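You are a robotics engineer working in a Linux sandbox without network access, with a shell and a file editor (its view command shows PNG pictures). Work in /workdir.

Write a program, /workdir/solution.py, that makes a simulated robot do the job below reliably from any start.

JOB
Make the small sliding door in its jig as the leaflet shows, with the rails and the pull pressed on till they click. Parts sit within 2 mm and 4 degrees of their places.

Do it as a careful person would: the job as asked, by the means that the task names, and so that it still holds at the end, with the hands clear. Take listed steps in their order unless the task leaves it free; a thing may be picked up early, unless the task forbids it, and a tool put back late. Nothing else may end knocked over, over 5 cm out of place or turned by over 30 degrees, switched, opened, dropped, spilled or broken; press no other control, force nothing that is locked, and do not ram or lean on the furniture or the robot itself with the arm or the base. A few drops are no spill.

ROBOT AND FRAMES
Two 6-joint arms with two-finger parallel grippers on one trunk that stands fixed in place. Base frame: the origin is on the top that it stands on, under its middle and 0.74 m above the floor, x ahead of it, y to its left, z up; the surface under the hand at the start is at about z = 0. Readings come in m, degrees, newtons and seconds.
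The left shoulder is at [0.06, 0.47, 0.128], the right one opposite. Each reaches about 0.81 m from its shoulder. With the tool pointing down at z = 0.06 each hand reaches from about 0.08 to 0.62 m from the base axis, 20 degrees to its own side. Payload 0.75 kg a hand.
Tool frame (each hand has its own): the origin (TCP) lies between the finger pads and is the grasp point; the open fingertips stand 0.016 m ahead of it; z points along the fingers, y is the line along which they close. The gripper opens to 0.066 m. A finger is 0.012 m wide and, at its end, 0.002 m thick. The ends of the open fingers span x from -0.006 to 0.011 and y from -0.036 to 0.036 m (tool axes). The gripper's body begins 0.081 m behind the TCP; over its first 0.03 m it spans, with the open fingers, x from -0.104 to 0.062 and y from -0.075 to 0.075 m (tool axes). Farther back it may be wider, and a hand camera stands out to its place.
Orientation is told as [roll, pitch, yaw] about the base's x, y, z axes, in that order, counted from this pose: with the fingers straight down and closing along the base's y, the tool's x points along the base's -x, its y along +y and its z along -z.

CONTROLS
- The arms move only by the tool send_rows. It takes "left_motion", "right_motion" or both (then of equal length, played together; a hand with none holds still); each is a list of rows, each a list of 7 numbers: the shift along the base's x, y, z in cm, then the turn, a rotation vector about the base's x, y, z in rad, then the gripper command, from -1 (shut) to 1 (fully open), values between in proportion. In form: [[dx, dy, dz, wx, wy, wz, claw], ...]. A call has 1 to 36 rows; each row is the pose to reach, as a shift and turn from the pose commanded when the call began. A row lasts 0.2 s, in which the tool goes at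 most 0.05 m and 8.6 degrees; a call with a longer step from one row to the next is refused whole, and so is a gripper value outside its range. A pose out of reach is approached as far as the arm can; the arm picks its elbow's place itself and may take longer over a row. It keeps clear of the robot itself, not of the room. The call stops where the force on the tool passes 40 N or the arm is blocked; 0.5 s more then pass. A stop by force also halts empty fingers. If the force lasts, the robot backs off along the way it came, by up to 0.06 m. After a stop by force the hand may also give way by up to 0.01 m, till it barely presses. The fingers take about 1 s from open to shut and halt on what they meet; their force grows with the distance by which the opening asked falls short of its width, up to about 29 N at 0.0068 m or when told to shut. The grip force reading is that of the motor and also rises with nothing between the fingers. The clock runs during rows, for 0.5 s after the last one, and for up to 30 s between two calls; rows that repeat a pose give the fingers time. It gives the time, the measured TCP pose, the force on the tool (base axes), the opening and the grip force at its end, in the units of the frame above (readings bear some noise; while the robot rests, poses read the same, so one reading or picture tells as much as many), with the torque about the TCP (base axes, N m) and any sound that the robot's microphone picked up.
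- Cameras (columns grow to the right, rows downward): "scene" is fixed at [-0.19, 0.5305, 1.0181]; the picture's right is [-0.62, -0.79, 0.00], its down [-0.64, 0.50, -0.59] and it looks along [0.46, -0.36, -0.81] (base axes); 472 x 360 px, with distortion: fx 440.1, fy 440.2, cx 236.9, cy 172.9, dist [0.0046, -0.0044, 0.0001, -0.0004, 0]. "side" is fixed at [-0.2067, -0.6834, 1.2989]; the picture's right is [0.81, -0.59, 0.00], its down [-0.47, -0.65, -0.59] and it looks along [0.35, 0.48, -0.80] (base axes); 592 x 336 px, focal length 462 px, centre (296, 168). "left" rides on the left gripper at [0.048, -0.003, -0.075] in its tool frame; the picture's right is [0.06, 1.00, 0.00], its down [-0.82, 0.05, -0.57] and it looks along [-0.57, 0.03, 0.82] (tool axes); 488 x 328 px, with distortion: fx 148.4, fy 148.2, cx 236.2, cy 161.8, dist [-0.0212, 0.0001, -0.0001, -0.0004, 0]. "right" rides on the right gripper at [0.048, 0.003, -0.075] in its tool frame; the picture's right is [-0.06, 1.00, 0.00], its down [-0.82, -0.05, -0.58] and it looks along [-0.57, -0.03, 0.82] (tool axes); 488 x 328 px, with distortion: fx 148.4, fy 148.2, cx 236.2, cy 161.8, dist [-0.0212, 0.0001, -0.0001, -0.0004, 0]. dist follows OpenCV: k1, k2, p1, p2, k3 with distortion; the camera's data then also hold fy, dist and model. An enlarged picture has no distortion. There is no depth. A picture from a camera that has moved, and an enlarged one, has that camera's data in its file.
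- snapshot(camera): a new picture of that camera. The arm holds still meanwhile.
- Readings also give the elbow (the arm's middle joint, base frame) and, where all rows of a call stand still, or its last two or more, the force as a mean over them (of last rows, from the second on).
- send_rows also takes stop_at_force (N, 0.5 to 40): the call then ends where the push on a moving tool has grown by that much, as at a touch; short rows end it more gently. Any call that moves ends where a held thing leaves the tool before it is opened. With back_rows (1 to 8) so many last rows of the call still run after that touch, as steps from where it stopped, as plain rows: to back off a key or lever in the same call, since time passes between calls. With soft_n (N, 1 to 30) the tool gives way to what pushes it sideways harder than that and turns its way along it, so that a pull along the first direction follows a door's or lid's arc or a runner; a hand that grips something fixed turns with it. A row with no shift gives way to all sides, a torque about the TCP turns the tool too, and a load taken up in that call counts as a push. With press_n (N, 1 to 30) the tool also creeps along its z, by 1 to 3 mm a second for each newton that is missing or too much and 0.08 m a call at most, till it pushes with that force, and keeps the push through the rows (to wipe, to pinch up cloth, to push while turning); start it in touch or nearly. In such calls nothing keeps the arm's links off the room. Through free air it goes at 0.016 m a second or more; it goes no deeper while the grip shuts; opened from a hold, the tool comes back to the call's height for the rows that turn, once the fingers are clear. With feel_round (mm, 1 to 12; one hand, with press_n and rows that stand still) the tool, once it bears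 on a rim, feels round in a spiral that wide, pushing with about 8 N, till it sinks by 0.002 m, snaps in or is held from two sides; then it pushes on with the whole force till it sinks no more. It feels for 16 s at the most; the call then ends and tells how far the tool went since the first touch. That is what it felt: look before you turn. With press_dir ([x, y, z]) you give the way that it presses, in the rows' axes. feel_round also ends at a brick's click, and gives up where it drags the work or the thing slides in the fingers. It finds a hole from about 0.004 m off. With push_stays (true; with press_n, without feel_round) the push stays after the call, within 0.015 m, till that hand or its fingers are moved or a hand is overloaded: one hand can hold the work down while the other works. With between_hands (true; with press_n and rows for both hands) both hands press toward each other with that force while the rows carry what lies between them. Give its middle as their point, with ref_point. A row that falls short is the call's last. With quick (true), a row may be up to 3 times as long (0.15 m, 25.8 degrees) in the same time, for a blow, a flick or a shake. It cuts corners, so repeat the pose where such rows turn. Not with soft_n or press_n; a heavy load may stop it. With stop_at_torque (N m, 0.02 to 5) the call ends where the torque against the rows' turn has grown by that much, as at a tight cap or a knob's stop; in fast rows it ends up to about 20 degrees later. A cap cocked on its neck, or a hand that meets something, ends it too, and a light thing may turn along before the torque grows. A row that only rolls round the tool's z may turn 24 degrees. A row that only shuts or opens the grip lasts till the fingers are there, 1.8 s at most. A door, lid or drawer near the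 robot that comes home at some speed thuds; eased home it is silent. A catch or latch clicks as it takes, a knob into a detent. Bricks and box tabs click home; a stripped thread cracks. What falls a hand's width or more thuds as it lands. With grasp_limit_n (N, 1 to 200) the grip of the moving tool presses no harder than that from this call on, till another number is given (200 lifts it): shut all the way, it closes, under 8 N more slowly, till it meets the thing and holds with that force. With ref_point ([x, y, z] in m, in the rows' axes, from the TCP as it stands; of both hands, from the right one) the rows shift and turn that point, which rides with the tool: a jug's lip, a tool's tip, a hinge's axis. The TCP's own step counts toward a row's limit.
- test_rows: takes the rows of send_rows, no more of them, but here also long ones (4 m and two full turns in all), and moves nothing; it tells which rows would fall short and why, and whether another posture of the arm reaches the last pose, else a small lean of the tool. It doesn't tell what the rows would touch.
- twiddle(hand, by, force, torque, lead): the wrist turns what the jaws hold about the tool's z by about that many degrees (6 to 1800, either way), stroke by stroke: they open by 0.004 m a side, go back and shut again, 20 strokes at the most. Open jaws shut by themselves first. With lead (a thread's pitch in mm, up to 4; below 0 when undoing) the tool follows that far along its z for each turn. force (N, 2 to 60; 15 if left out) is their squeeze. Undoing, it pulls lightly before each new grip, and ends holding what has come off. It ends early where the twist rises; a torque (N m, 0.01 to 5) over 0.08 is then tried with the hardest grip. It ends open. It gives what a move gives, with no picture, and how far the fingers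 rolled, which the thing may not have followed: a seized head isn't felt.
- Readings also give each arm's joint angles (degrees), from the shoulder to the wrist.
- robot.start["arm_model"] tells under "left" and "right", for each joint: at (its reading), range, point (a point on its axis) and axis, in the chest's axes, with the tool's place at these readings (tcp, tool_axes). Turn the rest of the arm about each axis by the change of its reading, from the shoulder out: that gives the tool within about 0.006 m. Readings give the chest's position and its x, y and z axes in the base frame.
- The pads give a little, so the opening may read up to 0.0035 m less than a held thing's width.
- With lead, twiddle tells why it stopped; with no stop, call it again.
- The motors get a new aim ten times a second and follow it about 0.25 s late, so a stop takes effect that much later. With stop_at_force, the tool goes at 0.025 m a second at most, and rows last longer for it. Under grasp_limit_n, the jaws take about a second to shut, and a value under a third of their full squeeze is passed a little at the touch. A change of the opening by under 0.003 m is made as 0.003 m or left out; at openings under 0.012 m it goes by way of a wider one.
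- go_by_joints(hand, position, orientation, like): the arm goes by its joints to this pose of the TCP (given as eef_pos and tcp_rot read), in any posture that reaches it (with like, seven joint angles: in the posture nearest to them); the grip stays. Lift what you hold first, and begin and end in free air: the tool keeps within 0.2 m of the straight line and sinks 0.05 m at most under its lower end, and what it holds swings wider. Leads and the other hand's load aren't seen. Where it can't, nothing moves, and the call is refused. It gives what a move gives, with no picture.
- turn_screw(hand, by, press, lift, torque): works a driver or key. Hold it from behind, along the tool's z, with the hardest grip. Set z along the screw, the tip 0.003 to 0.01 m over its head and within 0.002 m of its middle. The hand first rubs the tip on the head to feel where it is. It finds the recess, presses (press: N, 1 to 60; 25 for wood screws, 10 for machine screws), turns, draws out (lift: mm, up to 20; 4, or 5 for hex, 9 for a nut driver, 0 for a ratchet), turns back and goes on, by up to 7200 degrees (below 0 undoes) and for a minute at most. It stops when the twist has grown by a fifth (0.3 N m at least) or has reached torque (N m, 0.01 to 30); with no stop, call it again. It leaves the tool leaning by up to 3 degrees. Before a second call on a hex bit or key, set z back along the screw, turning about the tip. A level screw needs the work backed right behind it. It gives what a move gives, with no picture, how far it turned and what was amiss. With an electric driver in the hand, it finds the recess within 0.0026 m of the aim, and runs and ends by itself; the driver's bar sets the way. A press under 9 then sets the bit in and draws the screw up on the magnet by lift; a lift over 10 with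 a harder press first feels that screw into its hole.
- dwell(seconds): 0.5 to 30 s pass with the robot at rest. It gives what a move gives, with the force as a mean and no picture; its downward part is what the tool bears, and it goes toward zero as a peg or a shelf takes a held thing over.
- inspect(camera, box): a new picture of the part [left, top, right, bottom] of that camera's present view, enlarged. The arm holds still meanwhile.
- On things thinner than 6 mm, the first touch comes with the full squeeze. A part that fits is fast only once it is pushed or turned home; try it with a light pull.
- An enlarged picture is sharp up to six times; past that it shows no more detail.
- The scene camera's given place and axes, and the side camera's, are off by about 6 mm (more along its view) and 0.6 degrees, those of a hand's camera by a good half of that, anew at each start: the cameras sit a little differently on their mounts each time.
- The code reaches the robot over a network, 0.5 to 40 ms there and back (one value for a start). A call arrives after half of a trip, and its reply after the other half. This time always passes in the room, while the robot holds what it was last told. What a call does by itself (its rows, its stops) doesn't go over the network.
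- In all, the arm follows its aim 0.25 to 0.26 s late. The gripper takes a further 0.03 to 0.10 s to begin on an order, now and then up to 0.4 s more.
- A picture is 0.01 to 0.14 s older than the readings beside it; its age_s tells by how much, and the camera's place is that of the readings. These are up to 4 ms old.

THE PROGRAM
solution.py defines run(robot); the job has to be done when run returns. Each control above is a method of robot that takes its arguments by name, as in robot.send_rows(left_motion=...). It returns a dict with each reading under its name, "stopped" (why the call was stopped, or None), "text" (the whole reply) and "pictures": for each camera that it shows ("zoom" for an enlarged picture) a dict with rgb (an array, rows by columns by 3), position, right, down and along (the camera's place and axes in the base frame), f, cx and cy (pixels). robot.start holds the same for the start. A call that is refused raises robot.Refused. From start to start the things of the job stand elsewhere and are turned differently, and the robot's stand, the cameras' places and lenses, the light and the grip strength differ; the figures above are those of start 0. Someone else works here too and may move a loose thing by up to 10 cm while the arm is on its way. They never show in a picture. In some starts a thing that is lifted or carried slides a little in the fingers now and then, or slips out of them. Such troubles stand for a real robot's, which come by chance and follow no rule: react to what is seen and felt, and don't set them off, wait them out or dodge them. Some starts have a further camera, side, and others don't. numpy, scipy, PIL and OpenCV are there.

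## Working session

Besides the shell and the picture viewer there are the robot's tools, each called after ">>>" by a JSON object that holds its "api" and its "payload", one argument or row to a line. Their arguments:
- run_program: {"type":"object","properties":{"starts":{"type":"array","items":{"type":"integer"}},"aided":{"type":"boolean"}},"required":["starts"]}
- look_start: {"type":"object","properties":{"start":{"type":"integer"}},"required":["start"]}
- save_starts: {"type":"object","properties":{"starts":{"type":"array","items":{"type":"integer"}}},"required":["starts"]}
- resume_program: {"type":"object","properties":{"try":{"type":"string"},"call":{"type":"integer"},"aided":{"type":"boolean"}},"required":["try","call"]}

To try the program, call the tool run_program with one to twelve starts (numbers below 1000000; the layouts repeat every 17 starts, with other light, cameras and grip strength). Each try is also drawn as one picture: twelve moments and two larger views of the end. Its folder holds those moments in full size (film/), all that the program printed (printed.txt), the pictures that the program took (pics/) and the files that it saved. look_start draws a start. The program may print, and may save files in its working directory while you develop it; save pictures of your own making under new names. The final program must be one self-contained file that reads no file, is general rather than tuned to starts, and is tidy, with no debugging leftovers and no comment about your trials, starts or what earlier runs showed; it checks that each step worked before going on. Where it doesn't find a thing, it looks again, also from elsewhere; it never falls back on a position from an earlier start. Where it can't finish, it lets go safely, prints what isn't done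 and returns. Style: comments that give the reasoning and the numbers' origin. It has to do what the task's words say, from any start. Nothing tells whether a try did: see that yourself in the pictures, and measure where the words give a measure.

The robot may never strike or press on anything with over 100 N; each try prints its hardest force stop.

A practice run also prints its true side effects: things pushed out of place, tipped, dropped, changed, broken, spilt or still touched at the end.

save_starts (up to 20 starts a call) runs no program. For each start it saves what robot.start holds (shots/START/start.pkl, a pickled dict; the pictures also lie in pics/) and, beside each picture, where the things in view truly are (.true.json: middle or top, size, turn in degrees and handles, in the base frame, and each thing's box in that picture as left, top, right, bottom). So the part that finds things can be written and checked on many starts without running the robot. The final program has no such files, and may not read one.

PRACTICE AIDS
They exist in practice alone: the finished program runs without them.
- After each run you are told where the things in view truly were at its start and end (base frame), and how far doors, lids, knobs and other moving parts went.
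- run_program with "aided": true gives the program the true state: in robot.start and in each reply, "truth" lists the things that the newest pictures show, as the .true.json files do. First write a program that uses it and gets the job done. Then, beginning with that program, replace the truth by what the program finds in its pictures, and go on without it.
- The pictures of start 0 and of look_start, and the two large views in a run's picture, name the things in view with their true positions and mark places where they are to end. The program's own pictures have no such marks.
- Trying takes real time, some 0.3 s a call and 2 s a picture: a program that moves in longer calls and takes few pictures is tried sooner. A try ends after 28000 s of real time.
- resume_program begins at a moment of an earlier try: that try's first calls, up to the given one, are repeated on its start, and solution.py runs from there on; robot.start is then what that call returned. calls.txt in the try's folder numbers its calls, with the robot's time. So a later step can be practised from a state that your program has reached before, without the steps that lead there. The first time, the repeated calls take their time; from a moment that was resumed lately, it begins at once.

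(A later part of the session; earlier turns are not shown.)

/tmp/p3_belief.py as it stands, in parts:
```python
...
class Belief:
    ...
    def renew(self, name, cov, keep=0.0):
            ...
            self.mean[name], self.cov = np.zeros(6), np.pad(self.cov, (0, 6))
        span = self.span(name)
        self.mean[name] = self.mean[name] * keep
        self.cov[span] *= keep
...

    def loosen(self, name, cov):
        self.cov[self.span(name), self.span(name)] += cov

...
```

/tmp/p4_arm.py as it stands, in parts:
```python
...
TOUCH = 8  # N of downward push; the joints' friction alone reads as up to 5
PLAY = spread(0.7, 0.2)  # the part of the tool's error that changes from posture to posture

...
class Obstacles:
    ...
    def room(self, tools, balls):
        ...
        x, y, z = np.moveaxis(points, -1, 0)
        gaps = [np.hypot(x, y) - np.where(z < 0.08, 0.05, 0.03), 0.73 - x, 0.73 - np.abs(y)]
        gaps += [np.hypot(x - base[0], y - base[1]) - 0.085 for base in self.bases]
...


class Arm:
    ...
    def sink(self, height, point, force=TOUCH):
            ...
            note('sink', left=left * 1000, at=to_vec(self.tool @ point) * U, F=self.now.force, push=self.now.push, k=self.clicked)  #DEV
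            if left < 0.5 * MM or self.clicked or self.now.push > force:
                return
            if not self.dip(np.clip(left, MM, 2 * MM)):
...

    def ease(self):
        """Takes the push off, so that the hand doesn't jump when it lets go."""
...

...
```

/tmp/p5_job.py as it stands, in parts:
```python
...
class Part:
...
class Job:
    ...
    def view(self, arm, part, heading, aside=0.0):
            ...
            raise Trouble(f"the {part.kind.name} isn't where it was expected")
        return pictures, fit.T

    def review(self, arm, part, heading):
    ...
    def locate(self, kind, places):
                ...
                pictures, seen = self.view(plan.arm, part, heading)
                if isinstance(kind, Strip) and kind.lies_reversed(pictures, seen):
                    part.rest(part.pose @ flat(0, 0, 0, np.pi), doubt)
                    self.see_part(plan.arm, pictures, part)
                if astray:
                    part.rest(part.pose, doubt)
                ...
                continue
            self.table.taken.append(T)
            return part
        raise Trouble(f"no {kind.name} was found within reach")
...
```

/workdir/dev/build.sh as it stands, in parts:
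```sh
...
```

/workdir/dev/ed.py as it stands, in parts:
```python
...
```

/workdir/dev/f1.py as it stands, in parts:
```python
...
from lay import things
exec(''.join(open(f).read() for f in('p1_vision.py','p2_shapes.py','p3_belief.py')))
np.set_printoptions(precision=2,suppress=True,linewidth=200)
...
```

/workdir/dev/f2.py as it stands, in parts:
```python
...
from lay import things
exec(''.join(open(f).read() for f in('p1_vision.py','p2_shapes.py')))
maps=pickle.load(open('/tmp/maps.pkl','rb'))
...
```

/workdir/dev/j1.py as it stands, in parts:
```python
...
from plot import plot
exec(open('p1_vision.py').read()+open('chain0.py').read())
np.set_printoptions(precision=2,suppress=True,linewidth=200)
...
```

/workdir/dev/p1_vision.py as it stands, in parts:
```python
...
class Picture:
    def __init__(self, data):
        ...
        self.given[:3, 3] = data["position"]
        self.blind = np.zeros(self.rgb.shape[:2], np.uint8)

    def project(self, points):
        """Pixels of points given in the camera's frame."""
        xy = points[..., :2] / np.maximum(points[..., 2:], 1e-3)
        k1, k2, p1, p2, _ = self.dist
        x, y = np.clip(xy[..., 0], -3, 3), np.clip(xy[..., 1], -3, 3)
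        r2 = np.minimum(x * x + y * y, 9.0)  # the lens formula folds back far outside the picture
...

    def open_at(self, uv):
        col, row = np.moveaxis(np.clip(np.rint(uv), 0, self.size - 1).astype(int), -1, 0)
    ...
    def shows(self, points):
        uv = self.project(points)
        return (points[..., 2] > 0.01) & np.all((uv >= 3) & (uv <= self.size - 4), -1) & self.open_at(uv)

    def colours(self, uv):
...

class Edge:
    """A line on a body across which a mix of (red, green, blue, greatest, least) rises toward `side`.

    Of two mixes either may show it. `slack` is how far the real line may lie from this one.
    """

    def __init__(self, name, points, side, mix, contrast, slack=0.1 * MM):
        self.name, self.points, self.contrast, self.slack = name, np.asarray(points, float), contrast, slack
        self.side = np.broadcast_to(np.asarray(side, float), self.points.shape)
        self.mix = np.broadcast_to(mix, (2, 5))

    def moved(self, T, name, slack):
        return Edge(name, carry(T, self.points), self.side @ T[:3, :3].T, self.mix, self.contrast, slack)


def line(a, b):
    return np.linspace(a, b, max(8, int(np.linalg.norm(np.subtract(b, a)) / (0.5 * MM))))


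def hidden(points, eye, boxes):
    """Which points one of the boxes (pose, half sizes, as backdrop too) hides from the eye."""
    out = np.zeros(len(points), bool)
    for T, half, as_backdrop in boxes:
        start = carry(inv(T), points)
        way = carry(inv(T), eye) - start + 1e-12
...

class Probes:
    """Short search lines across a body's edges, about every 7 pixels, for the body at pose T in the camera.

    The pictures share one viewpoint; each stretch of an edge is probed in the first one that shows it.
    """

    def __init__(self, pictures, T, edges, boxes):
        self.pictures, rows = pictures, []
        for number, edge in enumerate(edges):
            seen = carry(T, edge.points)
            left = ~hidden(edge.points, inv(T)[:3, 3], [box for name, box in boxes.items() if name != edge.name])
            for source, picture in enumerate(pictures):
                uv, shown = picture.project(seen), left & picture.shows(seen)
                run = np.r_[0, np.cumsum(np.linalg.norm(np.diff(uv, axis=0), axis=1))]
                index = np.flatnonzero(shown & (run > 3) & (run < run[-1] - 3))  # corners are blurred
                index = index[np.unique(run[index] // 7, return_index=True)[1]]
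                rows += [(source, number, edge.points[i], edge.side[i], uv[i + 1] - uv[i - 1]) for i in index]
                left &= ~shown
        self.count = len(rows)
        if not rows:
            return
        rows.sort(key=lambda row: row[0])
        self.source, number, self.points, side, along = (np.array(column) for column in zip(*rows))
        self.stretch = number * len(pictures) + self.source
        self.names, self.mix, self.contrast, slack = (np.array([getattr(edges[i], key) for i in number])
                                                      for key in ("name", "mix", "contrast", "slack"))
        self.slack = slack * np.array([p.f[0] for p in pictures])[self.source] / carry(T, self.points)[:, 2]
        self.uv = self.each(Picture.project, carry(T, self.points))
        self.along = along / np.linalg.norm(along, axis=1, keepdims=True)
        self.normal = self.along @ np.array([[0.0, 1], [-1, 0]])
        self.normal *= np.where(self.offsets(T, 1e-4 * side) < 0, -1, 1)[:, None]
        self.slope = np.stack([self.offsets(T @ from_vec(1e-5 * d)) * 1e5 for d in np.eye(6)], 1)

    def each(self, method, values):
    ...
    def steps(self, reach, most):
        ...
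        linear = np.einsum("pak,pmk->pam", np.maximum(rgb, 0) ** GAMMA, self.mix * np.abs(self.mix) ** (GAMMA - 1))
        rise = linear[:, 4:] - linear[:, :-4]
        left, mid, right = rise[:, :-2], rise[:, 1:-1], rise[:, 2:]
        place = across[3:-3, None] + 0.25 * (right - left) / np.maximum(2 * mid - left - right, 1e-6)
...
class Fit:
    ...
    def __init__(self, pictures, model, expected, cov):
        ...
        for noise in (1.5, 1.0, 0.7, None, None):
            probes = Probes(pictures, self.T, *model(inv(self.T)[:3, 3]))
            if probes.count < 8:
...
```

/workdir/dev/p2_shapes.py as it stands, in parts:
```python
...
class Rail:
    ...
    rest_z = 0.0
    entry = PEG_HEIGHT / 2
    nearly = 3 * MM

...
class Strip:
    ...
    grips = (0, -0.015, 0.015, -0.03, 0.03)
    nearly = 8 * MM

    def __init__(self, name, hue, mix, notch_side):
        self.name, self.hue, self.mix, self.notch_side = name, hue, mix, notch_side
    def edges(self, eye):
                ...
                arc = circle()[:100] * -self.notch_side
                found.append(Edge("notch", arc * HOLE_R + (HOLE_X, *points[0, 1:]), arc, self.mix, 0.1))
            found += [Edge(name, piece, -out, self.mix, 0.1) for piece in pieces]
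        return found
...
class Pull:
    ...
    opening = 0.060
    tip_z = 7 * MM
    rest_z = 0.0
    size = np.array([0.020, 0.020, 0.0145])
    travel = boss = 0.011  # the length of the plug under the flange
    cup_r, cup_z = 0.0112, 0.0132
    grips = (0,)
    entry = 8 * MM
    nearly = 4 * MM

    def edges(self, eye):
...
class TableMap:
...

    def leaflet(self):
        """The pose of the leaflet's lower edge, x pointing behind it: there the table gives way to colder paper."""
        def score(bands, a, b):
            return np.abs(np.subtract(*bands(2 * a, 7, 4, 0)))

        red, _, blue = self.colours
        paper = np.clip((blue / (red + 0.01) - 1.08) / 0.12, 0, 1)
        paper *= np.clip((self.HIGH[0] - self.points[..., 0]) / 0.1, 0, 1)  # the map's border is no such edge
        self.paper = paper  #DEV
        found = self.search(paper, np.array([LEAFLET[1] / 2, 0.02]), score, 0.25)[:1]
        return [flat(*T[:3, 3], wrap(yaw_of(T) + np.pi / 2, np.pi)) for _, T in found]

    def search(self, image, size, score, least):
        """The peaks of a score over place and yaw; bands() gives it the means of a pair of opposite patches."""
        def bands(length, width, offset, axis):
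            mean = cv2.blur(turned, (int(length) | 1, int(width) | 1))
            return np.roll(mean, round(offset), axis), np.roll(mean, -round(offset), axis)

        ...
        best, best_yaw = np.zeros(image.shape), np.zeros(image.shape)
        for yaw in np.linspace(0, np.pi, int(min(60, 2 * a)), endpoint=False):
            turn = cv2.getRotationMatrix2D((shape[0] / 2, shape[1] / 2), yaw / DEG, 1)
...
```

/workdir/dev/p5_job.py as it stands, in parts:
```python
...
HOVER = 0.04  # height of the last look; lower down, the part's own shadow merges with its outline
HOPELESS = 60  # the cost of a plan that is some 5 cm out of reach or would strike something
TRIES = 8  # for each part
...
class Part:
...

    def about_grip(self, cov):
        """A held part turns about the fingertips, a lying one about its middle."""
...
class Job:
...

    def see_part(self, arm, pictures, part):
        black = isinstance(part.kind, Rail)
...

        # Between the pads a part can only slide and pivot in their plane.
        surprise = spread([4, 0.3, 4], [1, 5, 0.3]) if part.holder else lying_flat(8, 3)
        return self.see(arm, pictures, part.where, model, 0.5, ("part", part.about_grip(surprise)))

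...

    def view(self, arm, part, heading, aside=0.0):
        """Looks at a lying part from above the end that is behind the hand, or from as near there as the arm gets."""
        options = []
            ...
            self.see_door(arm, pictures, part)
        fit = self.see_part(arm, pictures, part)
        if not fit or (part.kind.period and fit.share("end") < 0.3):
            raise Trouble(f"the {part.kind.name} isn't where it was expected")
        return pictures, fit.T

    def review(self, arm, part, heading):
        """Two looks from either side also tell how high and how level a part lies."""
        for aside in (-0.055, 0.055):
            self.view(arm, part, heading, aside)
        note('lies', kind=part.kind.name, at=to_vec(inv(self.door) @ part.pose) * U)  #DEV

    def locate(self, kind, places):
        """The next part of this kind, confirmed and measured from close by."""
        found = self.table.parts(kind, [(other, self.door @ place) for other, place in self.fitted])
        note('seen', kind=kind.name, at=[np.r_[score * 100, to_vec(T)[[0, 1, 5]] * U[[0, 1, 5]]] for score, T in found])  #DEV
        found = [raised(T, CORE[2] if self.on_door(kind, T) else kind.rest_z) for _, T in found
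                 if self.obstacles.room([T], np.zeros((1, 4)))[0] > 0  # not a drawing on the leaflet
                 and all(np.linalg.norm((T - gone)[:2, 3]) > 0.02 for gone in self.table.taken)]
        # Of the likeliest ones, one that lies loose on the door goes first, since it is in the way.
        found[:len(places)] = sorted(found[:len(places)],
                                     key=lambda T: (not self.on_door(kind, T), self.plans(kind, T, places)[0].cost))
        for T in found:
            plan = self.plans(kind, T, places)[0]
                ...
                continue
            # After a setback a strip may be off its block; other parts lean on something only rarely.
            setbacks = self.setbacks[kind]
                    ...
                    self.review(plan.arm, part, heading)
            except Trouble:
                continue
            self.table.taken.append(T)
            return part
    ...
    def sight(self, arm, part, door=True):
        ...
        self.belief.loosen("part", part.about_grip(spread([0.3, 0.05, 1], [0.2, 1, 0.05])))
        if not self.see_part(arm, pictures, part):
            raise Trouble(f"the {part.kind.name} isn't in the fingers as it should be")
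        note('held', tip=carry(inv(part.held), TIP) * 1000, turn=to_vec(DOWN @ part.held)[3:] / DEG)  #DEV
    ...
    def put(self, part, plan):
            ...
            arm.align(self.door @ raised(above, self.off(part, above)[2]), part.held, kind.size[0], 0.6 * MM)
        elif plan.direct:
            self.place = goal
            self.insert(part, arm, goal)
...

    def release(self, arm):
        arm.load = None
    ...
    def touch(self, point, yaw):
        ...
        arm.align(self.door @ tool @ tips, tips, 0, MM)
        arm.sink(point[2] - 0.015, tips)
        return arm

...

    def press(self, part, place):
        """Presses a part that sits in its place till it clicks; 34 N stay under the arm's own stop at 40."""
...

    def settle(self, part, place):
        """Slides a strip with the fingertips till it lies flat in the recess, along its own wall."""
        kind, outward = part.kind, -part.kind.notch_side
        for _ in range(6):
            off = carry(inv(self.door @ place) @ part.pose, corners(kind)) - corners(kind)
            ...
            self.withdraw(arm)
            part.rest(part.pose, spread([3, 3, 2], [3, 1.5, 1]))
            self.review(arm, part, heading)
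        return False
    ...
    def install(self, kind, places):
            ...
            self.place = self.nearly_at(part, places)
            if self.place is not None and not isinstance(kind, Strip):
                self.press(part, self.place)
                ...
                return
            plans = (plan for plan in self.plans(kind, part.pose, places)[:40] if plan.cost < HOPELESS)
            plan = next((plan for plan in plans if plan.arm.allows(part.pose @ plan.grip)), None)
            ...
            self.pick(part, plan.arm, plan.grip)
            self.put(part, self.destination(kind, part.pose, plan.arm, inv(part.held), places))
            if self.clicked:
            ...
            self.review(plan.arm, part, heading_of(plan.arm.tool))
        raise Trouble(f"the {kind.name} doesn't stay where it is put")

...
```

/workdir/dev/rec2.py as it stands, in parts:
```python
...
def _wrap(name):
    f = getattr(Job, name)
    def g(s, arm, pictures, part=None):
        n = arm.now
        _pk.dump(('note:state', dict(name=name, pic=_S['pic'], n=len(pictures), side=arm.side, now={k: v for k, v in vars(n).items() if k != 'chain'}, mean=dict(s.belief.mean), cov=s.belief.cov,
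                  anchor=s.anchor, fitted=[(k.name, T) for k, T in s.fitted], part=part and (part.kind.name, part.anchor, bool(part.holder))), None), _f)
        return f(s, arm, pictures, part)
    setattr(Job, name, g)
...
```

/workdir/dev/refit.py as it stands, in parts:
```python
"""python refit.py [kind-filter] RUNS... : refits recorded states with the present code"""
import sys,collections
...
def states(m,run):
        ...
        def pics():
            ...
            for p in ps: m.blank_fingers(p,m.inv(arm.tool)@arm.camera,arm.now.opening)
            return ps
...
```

```bash
cd /workdir/dev && export OMP_NUM_THREADS=1 && python - <<'E'
from ed import *
f='p1_vision.py'
sub(f,'''        self.blind = np.zeros(self.rgb.shape[:2], np.uint8)

    def project(self, points):
        """Pixels of points given in the camera's frame."""
''','''        self.blind = np.zeros(self.rgb.shape[:2], np.uint8)
        self.since = np.eye(4)  # how the camera has moved since it took the picture

    def project(self, points):
        """Pixels of points given in the camera's frame."""
        points = carry(self.since, points)
''')
sub(f,'''        return (points[..., 2] > 0.01) & np.all((uv >= 3) & (uv <= self.size - 4), -1) & self.open_at(uv)
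''','''        return (self.depth(points) > 0.01) & np.all((uv >= 3) & (uv <= self.size - 4), -1) & self.open_at(uv)
''')
sub(f,'''    def open_at(self, uv):''','''    def depth(self, points):
        return carry(self.since, points)[..., 2]

    def open_at(self, uv):''')
between(f,'''class Edge:''','''def line(a, b):''','''class Edge:
    """A line on a body across which a mix of (red, green, blue, greatest, least) rises toward `side`.

    Of two mixes either may show it. `slack` is how far the real line may lie from this one.
    """

    floor = -np.inf

    def __init__(self, name, points, side, mix, contrast, slack=0.1 * MM):
        self.name, self.points, self.contrast, self.slack = name, np.asarray(points, float), contrast, slack
        self.side = np.broadcast_to(np.asarray(side, float), self.points.shape)
        self.mix = np.broadcast_to(mix, (2, 5))

    def moved(self, T, name, slack):
        return type(self)(name, carry(T, self.points), self.side @ T[:3, :3].T, self.mix, self.contrast, slack)


class HueEdge(Edge):
    """All that lacks the hue counts alike; else a dark joint beside the edge would make a second step."""

    floor = 0.0


''')
between(f,'''class Probes:''','''        self.uv = self.each(''','''class Probes:
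    """Short search lines across a body's edges, about every 7 pixels, for the body at pose T in the camera.

    Of pictures that share a viewpoint, the first that shows a stretch of an edge is used for it.
    """

    def __init__(self, pictures, T, model):
        self.pictures, rows = pictures, []
        eyes = [tuple(inv(picture.since @ T)[:3, 3]) for picture in pictures]
        for eye, sources in itertools.groupby(range(len(pictures)), eyes.__getitem__):
            eye, sources = np.array(eye), list(sources)
            edges, boxes = model(eye)
            for edge in edges:
                seen = carry(T, edge.points)
                left = ~hidden(edge.points, eye, [box for name, box in boxes.items() if name != edge.name])
                for source in sources:
                    picture, stretch = pictures[source], len(rows)
                    uv, shown = picture.project(seen), left & picture.shows(seen)
                    run = np.r_[0, np.cumsum(np.linalg.norm(np.diff(uv, axis=0), axis=1))]
                    index = np.flatnonzero(shown & (run > 3) & (run < run[-1] - 3))  # corners are blurred
                    index = index[np.unique(run[index] // 7, return_index=True)[1]]
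                    slacks = edge.slack * picture.f[0] / picture.depth(seen[index])
                    rows += [(source, stretch, edge, edge.points[i], edge.side[i], uv[i + 1] - uv[i - 1], slack)
                             for i, slack in zip(index, slacks)]
                    left &= ~shown
        self.count = len(rows)
        if not rows:
            return
        rows.sort(key=lambda row: row[0])
        self.source, self.stretch, edges, self.points, side, along, self.slack = map(np.array, zip(*rows))
        self.names, self.mix, self.contrast, self.floor = (np.array([getattr(edge, key) for edge in edges])
                                                           for key in ("name", "mix", "contrast", "floor"))
''')
sub(f,'''        rise = linear[:, 4:] - linear[:, :-4]
''','''        linear = np.maximum(linear, self.floor[:, None, None])
        rise = linear[:, 4:] - linear[:, :-4]
''')
sub(f,'Probes(pictures, self.T, *model(inv(self.T)[:3, 3]))','Probes(pictures, self.T, model)')

f='p2_shapes.py'
sub(f,'found.append(Edge("notch", arc * HOLE_R + (HOLE_X, *points[0, 1:]), arc, self.mix, 0.1))','found.append(HueEdge("notch", arc * HOLE_R + (HOLE_X, *points[0, 1:]), arc, self.mix, 0.1))')
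sub(f,'found += [Edge(name, piece, -out, self.mix, 0.1) for piece in pieces]','found += [HueEdge(name, piece, -out, self.mix, 0.1) for piece in pieces]')
sub(f,'cup_r, cup_z = 0.0112, 0.0132','cup_r, cup_z, floor_z = 0.0114, 0.0128, 0.0044')
sub(f,'''    tip_z = 7 * MM
''','''    tip_z = 4.5 * MM
    tilt = (12, 12)
''')
sub(f,'''    entry = 8 * MM
    nearly = 4 * MM
''','''    nearly = 6 * MM
''')
sub(f,'''    entry = PEG_HEIGHT / 2
''','''    tilt = (2, 6)
''')
sub(f,'''    nearly = 8 * MM
''','''    nearly = 8 * MM
    tilt = (6, 4)
''')
between(f,'''    def leaflet(self):''','''        """The peaks of a score''','''    def leaflet(self):
        """The pose of the leaflet's lower edge, x pointing behind it: there the table gives way to colder paper.

        It stands beyond the work and faces the robot.
        """
        def score(bands, a, b):
            return np.subtract(*bands(2 * a, 7, 4, 0))

        red, _, blue = self.colours
        paper = np.clip((blue / (red + 0.01) - 1.08) / 0.12, 0, 1)
        paper *= np.clip((self.HIGH[0] - self.points[..., 0]) / 0.1, 0, 1)  # the table's border is no such edge
        self.paper = paper  #DEV
        found = self.search(paper, np.array([LEAFLET[1] / 2, 0.02]), score, 0.25, (50 * DEG, 130 * DEG))[:1]
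        return [T @ flat(0, 0, 0, -np.pi / 2) for _, T in found]

    def search(self, image, size, score, least, yaws=(0, np.pi)):
''')
sub(f,'np.linspace(0, np.pi, int(min(60, 2 * a)), endpoint=False)','np.linspace(*yaws, int(min(60, 2 * a)), endpoint=False)')

f='p4_arm.py'
sub(f,'0.73 - x, 0.73 - np.abs(y)]','0.68 - x, 0.66 - np.abs(y)]')
sub(f,'''            if left < 0.5 * MM or self.clicked or self.now.push > force:
''','''            if left < 0.5 * MM or self.clicked or self.now.push > force or np.linalg.norm(self.now.force) > FIRM:
''')
sub(f,'''PLAY = spread''','''FIRM = 33  # N; a fit takes up to 25, and the arm stops by itself at 40
PLAY = spread''')

f='p5_job.py'
sub(f,'def see_part(self, arm, pictures, part):','def see_part(self, arm, pictures, part, surprise=lying_flat(8, 3)):')
sub(f,'''        # Between the pads a part can only slide and pivot in their plane.
        surprise = spread([4, 0.3, 4], [1, 5, 0.3]) if part.holder else lying_flat(8, 3)
''','')
sub(f,'''        if not self.see_part(arm, pictures, part):
            raise Trouble(f"the {part.kind.name} isn't in the fingers''','''        # Between the pads a part can only slide and pivot in their plane.
        if not self.see_part(arm, pictures, part, spread([4, 0.3, 4], [1, 5, 0.3])):
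            raise Trouble(f"the {part.kind.name} isn't in the fingers''')
sub(f,'''    def view(self, arm, part, heading, aside=0.0):
        """Looks at a lying''','''    def look(self, arm, part, heading, aside):
        """Looks at a lying''')
between(f,'''        fit = self.see_part(arm, pictures, part)
        if not fit or (part''','''    def locate(''','''        return pictures

    def view(self, arm, part, heading, twice=False):
        """Measures a lying part. Two looks from either side also tell how high and how level it lies."""
        pictures, surprise = self.look(arm, part, heading, -0.055 * twice), lying_flat(8, 3)
        if twice:
            camera = inv(self.door) @ arm.camera
            later = self.look(arm, part, heading, 0.055)
            for picture in pictures:
                picture.since = inv(self.door @ camera) @ arm.camera
            pictures, surprise = pictures + later, spread(8, [*part.kind.tilt, 3])
        fit = self.see_part(arm, pictures, part, surprise)
        if twice: note('lies', kind=part.kind.name, at=to_vec(inv(self.door) @ part.pose) * U)  #DEV
        if not fit or (part.kind.period and fit.share("end") < 0.3):
            raise Trouble(f"the {part.kind.name} isn't where it was expected")
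        if isinstance(part.kind, Strip) and part.kind.lies_reversed(pictures, fit.T):
            part.reverse()

''')
between(f,'''            # After a setback a strip may be off''','''            except Trouble:
                continue
            self.table.taken''','''            part = Part(self.belief, kind, T, lying_flat(9, 4))
            try:
                self.view(plan.arm, part, heading_of(T @ plan.grip), self.on_door(kind, T) or self.setbacks[kind] > 0)
''')
sub(f,'''    def about_grip(self, cov):''','''    def reverse(self):
        """Swaps the part's ends."""
        self.anchor = self.anchor @ flat(0, 0, 0, np.pi)
        self.belief.scale("part", np.array([-1, -1, 1, -1, -1, 1]))

    def about_grip(self, cov):''')
between('p3_belief.py','''        span = self.span(name)
        self.mean[name] = self.mean[name] * keep''','''    def loosen(''','''        self.scale(name, np.full(6, keep))
        self.loosen(name, (1 - keep ** 2) * cov)

    def scale(self, name, factors):
        self.mean[name] = self.mean[name] * factors
        self.cov[self.span(name)] *= factors[:, None]
        self.cov[:, self.span(name)] *= factors

''')
between(f,'''        elif plan.direct:
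            self.place = goal''','''    def release(self, arm):''','''        elif not plan.direct:
            self.lower(part, arm, goal)
        elif kind is PULL:
            # The fingers reach under the flange, so they only start the plug in the hole; let go, it drops the rest.
            self.lower(part, arm, raised(goal, kind.travel))
            arm.sink(CORE[2] + MM, pose(TIP))
        else:
            self.insert(part, arm, goal)
        note('down', d=self.off(part, goal) * U, push=arm.now.push, k=arm.clicked)  #DEV
        if plan.direct:
            part.rest(self.door @ raised(goal, kind.travel / 4), ASKEW)
        else:
            part.rest(self.door @ goal, lying_flat(3, 2))
        self.release(arm)

    def insert(self, part, arm, goal):
        """Gets a rail onto its pegs and presses it down as hard as the grip allows."""
        def astray():
            return np.linalg.norm(self.off(part, goal)[:2]) > 4.5 * MM

        def entered():
            return arm.clicked or (self.off(part, goal)[2] < PEG_HEIGHT / 2 and not astray())

        for _ in range(3):
            self.lower(part, arm, raised(goal, part.kind.travel))
            arm.sink(goal[2, 3] - 0.01, part.held, 12)
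            note('light', d=self.off(part, goal) * U, push=arm.now.push, k=arm.clicked)  #DEV
            for _ in range(2):  # a short rail may catch twice: on the long rails and on its pegs
                if not entered() and not astray():
                    arm.feel(3)
                    note('felt', d=self.off(part, goal) * U, push=arm.now.push, k=arm.clicked)  #DEV
            if entered():
                break
            arm.back_off()
        else:
            raise Trouble(f"the {part.kind.name} won't go down into its place")
        # Above 22 N a rail would slide in the fingers. Twisting lets its far end find the second peg.
        for twist in (0, 0.7, -1.4, 2.1, -2.8, 1.4):
            if not arm.clicked:
                arm.bend(np.eye(6)[5] * twist * DEG)
                arm.sink(goal[2, 3] - 0.01, part.held, 22)
                note('twist', d=self.off(part, goal) * U, push=arm.now.push, k=arm.clicked)  #DEV

''')
sub('p4_arm.py','''    def ease(self):''','''    def feel(self, reach_mm):
        """Feels round, pushing lightly, till what is under the tool drops into its place."""
        self.ease()
        self.send([self.aim] * 3, press_n=12, feel_round=reach_mm, press_dir=[0, 0, -1])

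    def ease(self):''')
sub(f,'''HOPELESS = 60''','''ASKEW = spread([2, 2, 3], [3, 1.5, 1])  # how a part may lie that was let go in its place
HOPELESS = 60''')
sub(f,'''        arm.sink(point[2] - 0.015, tips)
''','''        arm.sink(RECESS_Z - 0.01, tips)
''')
between(f,'''    def press(self, part, place):''','''    def settle(''','''    def press(self, part):
        """Presses a part that sits in its place, unless it has clicked already; tells whether it has clicked."""
        if not self.clicked:
            kind, (x, y) = part.kind, (inv(self.door) @ part.pose)[:2, 3]
            arm = self.touch((x, y, CORE[2] + kind.size[2]), yaw_of(self.place) * bool(kind.period))
            # The fingertips stand in the pull's cup. If it has tipped on the hole's rim, they are some 7 mm too high.
            for _ in range(3):
                note('pressed', at=carry(inv(self.door @ self.place) @ arm.tool, TIP) * 1000, push=arm.now.push)  #DEV
                if kind is PULL and carry(arm.tool, TIP)[2] > self.place[2, 3] + kind.floor_z + 4 * MM:
                    arm.feel(6)
                    arm.sink(0, pose(TIP))
                else: break  #DEV
            arm.sink(0, pose(TIP), FIRM)
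            note('pressed', at=carry(inv(self.door @ self.place) @ arm.tool, TIP) * 1000, push=arm.now.push, k=arm.clicked)  #DEV
            self.withdraw(arm)
            self.belief.loosen("part", ASKEW)
        return self.clicked

''')
sub(f,'''    def settle(self, part, place):''','''    def settle(self, part):''')
sub(f,'''        kind, outward = part.kind, -part.kind.notch_side
''','''        kind, place, outward = part.kind, self.place, -part.kind.notch_side
''')
sub(f,'''            part.rest(part.pose, spread([3, 3, 2], [3, 1.5, 1]))
            self.review(arm, part, heading)''','''            part.rest(part.pose, ASKEW)
            self.view(arm, part, heading, twice=True)''')
between(f,'''            if self.place is not None and not isinstance(kind, Strip):''','''            plans = (plan for''','''            if self.place is not None and (self.settle(part) if isinstance(kind, Strip) else self.press(part)):
                return
''')
between(f,'''            self.put(part, self.destination(''','''        raise Trouble(f"the {kind.name} doesn't stay''','''            plan = self.destination(kind, part.pose, plan.arm, inv(part.held), places)
            self.place = plan.goal
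            self.put(part, plan)
            heading = heading_of(plan.arm.tool)
            if plan.direct and not isinstance(kind, Strip) and self.press(part):
                return
            self.view(plan.arm, part, heading, twice=plan.direct)
''')
sub('rec2.py','def g(s, arm, pictures, part=None):','def g(s, arm, pictures, part=None, *more):')
sub('rec2.py','return f(s, arm, pictures, part)','return f(s, arm, pictures, part, *more)')
sub('rec2.py','n=len(pictures), side','n=len(pictures), since=[p.since for p in pictures], more=more, side')
sub('refit.py','''            return ps
''','''            for p,s in zip(ps,k.get('since',[])): p.since=s
            return ps
''')
for g in ('refit.py','res.py','one.py'):
    s=open(g).read().replace("(arm,pics(),part)","(arm,pics(),part,*k.get('more',[m.spread([4,.3,4],[1,5,.3])]*(k['name']=='see_part' and bool(part.holder))))");open(g,'w').write(s)
E
bash build.sh; R="015_37 015_38 015_40 015_42 014_0 014_7 014_11 014_12"; python refit.py 'red|blue|pull' $R | cut -c1-150
cat > leaf.py <<'E'
from replay import *
m=module();np.set_printoptions(precision=0,suppress=True)
for d in sorted(glob.glob('/workdir/runs/0*')):
    for f in sorted(glob.glob(d+'/map*.npy'))[:2]:
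        t=m.TableMap.__new__(m.TableMap);x,y=(np.arange(a,b,t.CELL) for a,b in zip(t.LOW,t.HIGH));t.points=np.stack(np.meshgrid(x,y,[.014]),-1)[:,:,0].astype(np.float32)
        t.colours=np.load(f).astype(np.float32)
        if t.colours.shape[1:]==t.points.shape[:2] and d.split('/')[-1]>=sys.argv[1]: print(f[14:],[(m.to_vec(T)*m.U)[[0,1,5]] for T in t.leaflet()])
E
python leaf.py 013
```

```text
1605 ../solution.py
blue 78 median 0.97 p10 0.91 0.86:015_37:p23 0.88:015_42:p20 0.88:015_42:p23 0.89:014_11:p23
blue-held 32 median 0.90 p10 0.79 0.69:015_37:p26 0.77:015_40:p26 0.79:014_11:p29 0.79:014_12:p63
pull 115 median 0.81 p10 0.63 0.03:015_38:p484 0.28:015_38:p409 0.34:015_38:p434 0.53:015_38:p412
pull-held 86 median 0.86 p10 0.71 0.31:015_38:p312 0.43:014_12:p355 0.5:014_7:p366 0.61:014_7:p363
red 65 median 0.75 p10 0.65 0.31:015_37:p179 0.5:015_37:p207 0.53:015_37:p154 0.54:015_38:p63
red-held 32 median 0.78 p10 0.71 0.6:015_40:p50 0.67:014_0:p69 0.67:015_37:p57 0.71:015_42:p50
013_start0/map1211.npy [array([483.,  78.,  -1.])]
013_start0/map1239.npy [array([483.,  78.,  -1.])]
013_start11/map26.npy [array([522.,  -3.,   0.])]
013_start11/map94.npy [array([519.,  -3.,   0.])]
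013_start2/map1234.npy [array([510.,  90.,  -1.])]
013_start2/map189.npy [array([510.,  90.,  -1.])]
013_start7/map156.npy [array([504.,  57.,   5.])]
013_start7/map26.npy [array([504.,  57.,   5.])]
014_start0/map1321.npy [array([486.,  78.,  -1.])]
014_start0/map26.npy [array([486.,  81.,  -1.])]
014_start11/map1276.npy [array([519.,   0.,   0.])]
014_start11/map26.npy [array([522.,  -3.,   0.])]
014_start12/map1279.npy [array([426., -33.,  16.])]
014_start12/map26.npy [array([426., -36.,  16.])]
014_start7/map1139.npy [array([504.,  57.,   5.])]
014_start7/map1267.npy [array([504.,  57.,   5.])]
015_start35/map116.npy [array([438., -72.,   8.])]
015_start35/map146.npy [array([438., -72.,   8.])]
015_start37/map250.npy [array([489.,  18.,   0.])]
015_start37/map26.npy [array([492.,  21.,   0.])]
015_start38/map1488.npy [array([462.,  75.,  -5.])]
015_start38/map1729.npy [array([462.,  75.,  -5.])]
015_start39/map117.npy [array([ 453., -171.,    4.])]
015_start39/map148.npy [array([ 453., -174.,    4.])]
015_start40/map26.npy [array([465.,  72.,   9.])]
015_start42/map26.npy [array([477.,  30.,  -8.])]
```

```bash
cd /workdir/dev && python - <<'E'
from ed import *
f='p5_job.py'
sub(f,'''        if isinstance(part.kind, Strip) and part.kind.lies_reversed(pictures, fit.T):
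            part.reverse()
''','''        return pictures, fit.T
''')
sub(f,'''                self.view(plan.arm, part, heading_of(T @ plan.grip), self.on_door(kind, T) or self.setbacks[kind] > 0)
''','''                pictures, seen = self.view(plan.arm, part, heading_of(T @ plan.grip), twice=may_have_fallen)
''')
sub(f,'''            part = Part(self.belief, kind, T, lying_flat(9, 4))
''','''            part = Part(self.belief, kind, T, lying_flat(9, 4))
            may_have_fallen = self.on_door(kind, T) or self.setbacks[kind] > 0
''')
sub(f,'''            self.table.taken.append(T)
''','''            if isinstance(kind, Strip) and kind.lies_reversed(pictures, seen):
                part.reverse()
            self.table.taken.append(T)
''')
E
bash build.sh; python -m pyflakes ../solution.py 2>&1 | head; cat > ../S <<'E'
#!/usr/bin/env python
"""S RUNNO : one line per start, and the setbacks"""
import sys,glob,re
for d in sorted(glob.glob(f'/workdir/runs/{sys.argv[1]}_*'),key=lambda d:int(d.split('start')[1])):
    n=int(d.split('start')[1]);p=[l for l in open(d+'/printed.txt').read().split('\n') if l]
    try: L=open(d+'/log.txt').read().split('\n')
    except OSError: L=[]
    print(n,f'(L{n%17})',open(d+'/calls.txt').read().split('\n')[-2][:16],'picks',sum(' gripped ' in l for l in L),'felt',sum(' felt ' in l for l in L),'settle',sum(' settle ' in l for l in L),'|',p[-1][:80] if p else '')
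    for l in ([l for l in L if 'TROUBLE' in l or 'stopped' in l or 'REFUSED' in l] if L else p[:-1])[:7]: print('    ',l[:130])
E
chmod +x ../S
```

```text
1607 ../solution.py
python3.13: No module named pyflakes
```

>>> {"api": "run_program", "payload": {
  "starts": [43,44,47,48,49,50,52,54,56],
  "aided": true
}}

```text
start 43: the program ran to its end; ended at 544 s after 441 calls; force stops 0; side effects: none; picture: runs/019_start43/film.png
truly, at the start (base frame, m): red blossom strip middle [0.137, 0.25, 0.018], turned -99.0 degrees; blue wave strip middle [0.108, -0.23, 0.018], turned -68.0 degrees; long black rail middle [0.434, 0.218, 0.006], turned 105.0 degrees; short black rail middle [0.452, -0.133, 0.006], turned 5.0 degrees; long black rail middle [0.322, 0.338, 0.006], turned -80.0 degrees; short black rail middle [0.298, -0.308, 0.006], turned 30.0 degrees; brass pull middle [0.282, -0.401, 0.007], turned 72.0 degrees; sliding door core middle [0.281, -0.03, 0.015], turned -90.0 degrees; strip rest middle [0.137, 0.25, 0.008], turned -101.0 degrees; strip rest middle [0.108, -0.23, 0.008], turned -67.0 degrees; door leaflet middle [0.618, -0.027, 0.133], turned -91.0 degrees
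truly, at the end (base frame, m): red blossom strip middle [0.137, 0.25, 0.018], turned -99.0 degrees; blue wave strip middle [0.253, -0.03, 0.016], turned -90.0 degrees; long black rail middle [0.434, 0.218, 0.006], turned 105.0 degrees; short black rail middle [0.452, -0.133, 0.006], turned 5.0 degrees; long black rail middle [0.322, 0.338, 0.006], turned -80.0 degrees; short black rail middle [0.298, -0.308, 0.006], turned 30.0 degrees; brass pull middle [0.282, -0.401, 0.007], turned 72.0 degrees; strip rest middle [0.137, 0.25, 0.008], turned -101.0 degrees; strip rest middle [0.108, -0.23, 0.008], turned -67.0 degrees
Setback: the red strip isn't where it was expected.
Setback: no red strip was found within reach.
Setback: the red strip isn't where it was expected.
Setback: the red strip isn't where it was expected.
Setback: the red strip isn't where it was expected.
Setback: the red strip isn't where it was expected.
Setback: the red strip isn't where it was expected.
Setback: the red strip isn't where it was expected.
Not done: blue strip, red strip, long rail, long rail, short rail, short rail, pull.

start 44: the program ran to its end; ended at 691 s after 831 calls; force stops 0; side effects: none; picture: runs/019_start44/film.png
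truly, at the start (base frame, m): red blossom strip middle [0.292, 0.421, 0.018], turned -103.0 degrees; blue wave strip middle [0.109, -0.194, 0.018], turned -116.0 degrees; long black rail middle [0.11, 0.161, 0.006], turned -84.0 degrees; short black rail middle [0.33, -0.172, 0.006], turned 94.0 degrees; long black rail middle [0.432, 0.356, 0.006], turned -75.0 degrees; short black rail middle [0.432, 0.001, 0.006], turned 142.0 degrees; brass pull middle [0.346, -0.291, 0.007], turned -121.0 degrees; strip rest middle [0.292, 0.421, 0.008], turned -104.0 degrees; strip rest middle [0.109, -0.194, 0.008], turned -115.0 degrees
truly, at the end (base frame, m): red blossom strip middle [0.31, 0.069, 0.016], turned -90.0 degrees; blue wave strip middle [0.253, 0.069, 0.016], turned -90.0 degrees; long black rail middle [0.219, 0.069, 0.024], turned -90.0 degrees; short black rail middle [0.281, -0.071, 0.024], turned 90.0 degrees; long black rail middle [0.343, 0.069, 0.024], turned -90.0 degrees; short black rail middle [0.282, 0.209, 0.024], turned -90.0 degrees; brass pull middle [0.282, 0.164, 0.015], turned -85.0 degrees; strip rest middle [0.292, 0.421, 0.008], turned -104.0 degrees; strip rest middle [0.109, -0.194, 0.008], turned -115.0 degrees
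The door is assembled.

start 47: the program ran to its end; ended at 745 s after 897 calls; force stops 0; side effects: none; picture: runs/019_start47/film.png
truly, at the start (base frame, m): red blossom strip middle [0.14, 0.276, 0.018], turned -117.0 degrees; blue wave strip middle [0.255, -0.367, 0.018], turned -90.0 degrees; long black rail middle [0.312, 0.318, 0.006], turned 99.0 degrees; short black rail middle [0.378, -0.259, 0.006], turned -9.0 degrees; long black rail middle [0.428, 0.224, 0.006], turned 72.0 degrees; short black rail middle [0.448, -0.36, 0.006], turned -88.0 degrees; brass pull middle [0.011, -0.332, 0.007], turned -16.0 degrees; strip rest middle [0.255, -0.367, 0.008], turned -89.0 degrees; strip rest middle [0.14, 0.276, 0.008], turned -118.0 degrees; sliding door core middle [0.281, -0.03, 0.015], turned -90.0 degrees
truly, at the end (base frame, m): red blossom strip middle [0.309, -0.029, 0.016], turned -90.0 degrees; blue wave strip middle [0.251, -0.029, 0.016], turned -90.0 degrees; long black rail middle [0.342, -0.029, 0.024], turned 90.0 degrees; short black rail middle [0.28, 0.111, 0.024], turned 90.0 degrees; long black rail middle [0.218, -0.029, 0.024], turned 90.0 degrees; short black rail middle [0.28, -0.169, 0.024], turned -90.0 degrees; brass pull middle [0.28, 0.066, 0.015], turned -140.0 degrees; strip rest middle [0.255, -0.367, 0.008], turned -89.0 degrees; strip rest middle [0.14, 0.276, 0.008], turned -118.0 degrees
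The door is assembled.

start 48: the program ran to its end; ended at 826 s after 950 calls; force stops 0; side effects: none; picture: runs/019_start48/film.png
truly, at the start (base frame, m): red blossom strip middle [0.254, 0.45, 0.018], turned -81.0 degrees; blue wave strip middle [0.238, -0.254, 0.018], turned -88.0 degrees; long black rail middle [0.417, 0.303, 0.006], turned -89.0 degrees; short black rail middle [0.371, -0.171, 0.006], turned -123.0 degrees; long black rail middle [0.353, 0.491, 0.006], turned -96.0 degrees; short black rail middle [0.085, -0.028, 0.006], turned -14.0 degrees; brass pull middle [0.397, -0.28, 0.007], turned 89.0 degrees; strip rest middle [0.254, 0.45, 0.008], turned -83.0 degrees; door leaflet middle [0.55, 0.134, 0.133], turned -91.0 degrees; sliding door core middle [0.231, 0.07, 0.015], turned -90.0 degrees
truly, at the end (base frame, m): red blossom strip middle [0.259, 0.071, 0.016], turned -90.0 degrees; blue wave strip middle [0.202, 0.071, 0.016], turned -90.0 degrees; long black rail middle [0.293, 0.071, 0.024], turned -90.0 degrees; short black rail middle [0.231, -0.069, 0.024], turned -90.0 degrees; long black rail middle [0.169, 0.071, 0.024], turned 90.0 degrees; short black rail middle [0.231, 0.211, 0.024], turned 90.0 degrees; brass pull middle [0.231, 0.166, 0.015], turned 104.0 degrees; strip rest middle [0.254, 0.45, 0.008], turned -83.0 degrees; strip rest middle [0.238, -0.254, 0.008], turned -87.0 degrees; door leaflet middle [0.55, 0.134, 0.133], turned -91.0 degrees
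Setback: no red strip was found within reach.
The door is assembled.

start 49: the program ran to its end; ended at 814 s after 781 calls; force stops 0; side effects: none; picture: runs/019_start49/film.png
truly, at the start (base frame, m): red blossom strip middle [0.224, 0.388, 0.018], turned -88.0 degrees; blue wave strip middle [0.227, -0.26, 0.018], turned -117.0 degrees; long black rail middle [0.413, 0.414, 0.006], turned 87.0 degrees; short black rail middle [0.429, -0.103, 0.006], turned -1.0 degrees; long black rail middle [0.326, 0.403, 0.006], turned -94.0 degrees; short black rail middle [0.112, -0.034, 0.006], turned 90.0 degrees; brass pull middle [0.427, -0.358, 0.007], turned -89.0 degrees; strip rest middle [0.227, -0.26, 0.008], turned -115.0 degrees; strip rest middle [0.224, 0.388, 0.008], turned -89.0 degrees; door leaflet middle [0.579, 0.152, 0.133], turned -88.0 degrees
truly, at the end (base frame, m): red blossom strip middle [0.31, 0.069, 0.016], turned -90.0 degrees; blue wave strip middle [0.254, 0.069, 0.016], turned -90.0 degrees; long black rail middle [0.22, 0.069, 0.024], turned 90.0 degrees; short black rail middle [0.282, -0.071, 0.024], turned 90.0 degrees; long black rail middle [0.344, 0.069, 0.024], turned -90.0 degrees; short black rail middle [0.112, -0.034, 0.006], turned 90.0 degrees; brass pull middle [0.427, -0.358, 0.007], turned -89.0 degrees; strip rest middle [0.224, 0.388, 0.008], turned -89.0 degrees; strip rest middle [0.227, -0.26, 0.008], turned -115.0 degrees
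Setback: no short rail was found within reach.
Setback: no short rail was found within reach.
Setback: no short rail was found within reach.
Setback: no short rail was found within reach.
Setback: no short rail was found within reach.
Setback: no short rail was found within reach.
Setback: no short rail was found within reach.
Setback: no short rail was found within reach.
Not done: short rail, pull.

start 50: the program ran to its end; ended at 723 s after 873 calls; force stops 0; side effects: none; picture: runs/019_start50/film.png
truly, at the start (base frame, m): red blossom strip middle [0.226, 0.449, 0.018], turned -82.0 degrees; blue wave strip middle [0.225, -0.248, 0.018], turned -88.0 degrees; long black rail middle [0.057, 0.204, 0.006], turned 135.0 degrees; short black rail middle [0.427, 0.01, 0.006], turned -45.0 degrees; long black rail middle [0.363, 0.45, 0.006], turned 74.0 degrees; short black rail middle [0.371, -0.195, 0.006], turned 119.0 degrees; brass pull middle [0.083, -0.198, 0.007], turned -10.0 degrees; strip rest middle [0.226, 0.449, 0.008], turned -84.0 degrees; strip rest middle [0.225, -0.248, 0.008], turned -86.0 degrees; sliding door core middle [0.281, 0.07, 0.015], turned -90.0 degrees; door leaflet middle [0.608, 0.159, 0.133], turned -93.0 degrees
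truly, at the end (base frame, m): red blossom strip middle [0.308, 0.071, 0.016], turned -90.0 degrees; blue wave strip middle [0.251, 0.071, 0.016], turned -90.0 degrees; long black rail middle [0.218, 0.071, 0.024], turned 90.0 degrees; short black rail middle [0.28, 0.211, 0.024], turned 90.0 degrees; long black rail middle [0.342, 0.071, 0.024], turned 90.0 degrees; short black rail middle [0.28, -0.069, 0.024], turned 90.0 degrees; brass pull middle [0.28, 0.166, 0.015], turned -22.0 degrees; strip rest middle [0.226, 0.449, 0.008], turned -84.0 degrees; strip rest middle [0.225, -0.248, 0.008], turned -86.0 degrees
The door is assembled.

start 52: the program ran to its end; ended at 1176 s after 1121 calls; force stops 0; side effects: none; picture: runs/019_start52/film.png
truly, at the start (base frame, m): red blossom strip middle [0.114, 0.226, 0.018], turned -88.0 degrees; blue wave strip middle [0.291, -0.388, 0.018], turned -78.0 degrees; long black rail middle [0.264, 0.304, 0.006], turned -86.0 degrees; short black rail middle [0.039, -0.248, 0.006], turned 104.0 degrees; long black rail middle [0.348, 0.337, 0.006], turned 91.0 degrees; short black rail middle [0.169, -0.264, 0.006], turned 89.0 degrees; brass pull middle [0.071, -0.337, 0.007], turned 95.0 degrees; sliding door core middle [0.231, -0.08, 0.015], turned -90.0 degrees; door leaflet middle [0.535, -0.062, 0.133], turned -83.0 degrees; strip rest middle [0.114, 0.226, 0.008], turned -89.0 degrees; strip rest middle [0.291, -0.388, 0.008], turned -76.0 degrees
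truly, at the end (base frame, m): red blossom strip middle [0.259, -0.079, 0.016], turned -90.0 degrees; blue wave strip middle [0.202, -0.079, 0.016], turned -90.0 degrees; long black rail middle [0.293, -0.079, 0.024], turned -90.0 degrees; short black rail middle [0.231, -0.219, 0.024], turned 90.0 degrees; long black rail middle [0.169, -0.079, 0.024], turned 90.0 degrees; short black rail middle [0.169, -0.264, 0.006], turned 89.0 degrees; brass pull middle [0.071, -0.337, 0.007], turned 95.0 degrees; strip rest middle [0.291, -0.388, 0.008], turned -76.0 degrees; strip rest middle [0.114, 0.226, 0.008], turned -89.0 degrees
Setback: no red strip was found within reach.
Setback: the fingers can't get down beside the short rail.
Setback: the fingers can't get down beside the short rail.
Setback: the fingers can't get down beside the short rail.
Setback: the fingers can't get down beside the short rail.
Setback: the fingers can't get down beside the short rail.
Setback: the fingers can't get down beside the short rail.
Setback: the fingers can't get down beside the short rail.
Setback: the fingers can't get down beside the short rail.
Setback: the fingers can't get down beside the short rail.
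Setback: the fingers can't get down beside the short rail.
Setback: the fingers can't get down beside the short rail.
Not done: short rail, pull.

start 54: the program ran to its end; ended at 763 s after 868 calls; force stops 0; side effects: none; picture: runs/019_start54/film.png
truly, at the start (base frame, m): red blossom strip middle [0.098, 0.188, 0.018], turned -108.0 degrees; blue wave strip middle [0.228, -0.374, 0.018], turned -74.0 degrees; long black rail middle [0.442, 0.304, 0.006], turned 93.0 degrees; short black rail middle [0.431, -0.005, 0.006], turned 21.0 degrees; long black rail middle [0.288, 0.341, 0.006], turned 115.0 degrees; short black rail middle [0.389, -0.361, 0.006], turned -166.0 degrees; brass pull middle [0.363, -0.484, 0.007], turned 69.0 degrees; sliding door core middle [0.281, -0.03, 0.015], turned -90.0 degrees; strip rest middle [0.098, 0.188, 0.008], turned -109.0 degrees; door leaflet middle [0.59, 0.013, 0.133], turned -91.0 degrees; strip rest middle [0.228, -0.374, 0.008], turned -72.0 degrees
truly, at the end (base frame, m): red blossom strip middle [0.31, -0.031, 0.016], turned -90.0 degrees; blue wave strip middle [0.253, -0.031, 0.016], turned -90.0 degrees; long black rail middle [0.22, -0.03, 0.024], turned 90.0 degrees; short black rail middle [0.282, 0.11, 0.024], turned 90.0 degrees; long black rail middle [0.344, -0.03, 0.024], turned 90.0 degrees; short black rail middle [0.282, -0.17, 0.024], turned -90.0 degrees; brass pull middle [0.282, 0.065, 0.015], turned 137.0 degrees; strip rest middle [0.228, -0.374, 0.008], turned -72.0 degrees; strip rest middle [0.098, 0.188, 0.008], turned -109.0 degrees
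Setback: the red strip isn't where it was expected.
The door is assembled.

start 56: the program ran to its end; ended at 924 s after 1024 calls; force stops 0; side effects: none; picture: runs/019_start56/film.png
truly, at the start (base frame, m): red blossom strip middle [0.084, 0.168, 0.018], turned -90.0 degrees; blue wave strip middle [0.214, -0.417, 0.018], turned -89.0 degrees; long black rail middle [0.181, 0.288, 0.006], turned -105.0 degrees; short black rail middle [0.341, -0.399, 0.006], turned 145.0 degrees; long black rail middle [0.389, 0.248, 0.006], turned -101.0 degrees; short black rail middle [0.087, -0.201, 0.006], turned -45.0 degrees; brass pull middle [0.437, -0.45, 0.007], turned 81.0 degrees; sliding door core middle [0.281, -0.08, 0.015], turned -90.0 degrees; door leaflet middle [0.553, -0.165, 0.133], turned -86.0 degrees; strip rest middle [0.084, 0.168, 0.008], turned -92.0 degrees; strip rest middle [0.214, -0.417, 0.008], turned -88.0 degrees
truly, at the end (base frame, m): red blossom strip middle [0.309, -0.081, 0.016], turned -90.0 degrees; blue wave strip middle [0.252, -0.08, 0.016], turned -90.0 degrees; long black rail middle [0.219, -0.081, 0.024], turned 90.0 degrees; short black rail middle [0.28, 0.059, 0.024], turned -90.0 degrees; long black rail middle [0.343, -0.081, 0.024], turned -90.0 degrees; short black rail middle [0.281, -0.221, 0.024], turned -90.0 degrees; brass pull middle [0.28, 0.014, 0.015], turned 170.0 degrees; strip rest middle [0.214, -0.417, 0.008], turned -88.0 degrees; door leaflet middle [0.553, -0.165, 0.133], turned -86.0 degrees
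Setback: the blue strip slipped out of the fingers.
Setback: no red strip was found within reach.
The door is assembled.
```

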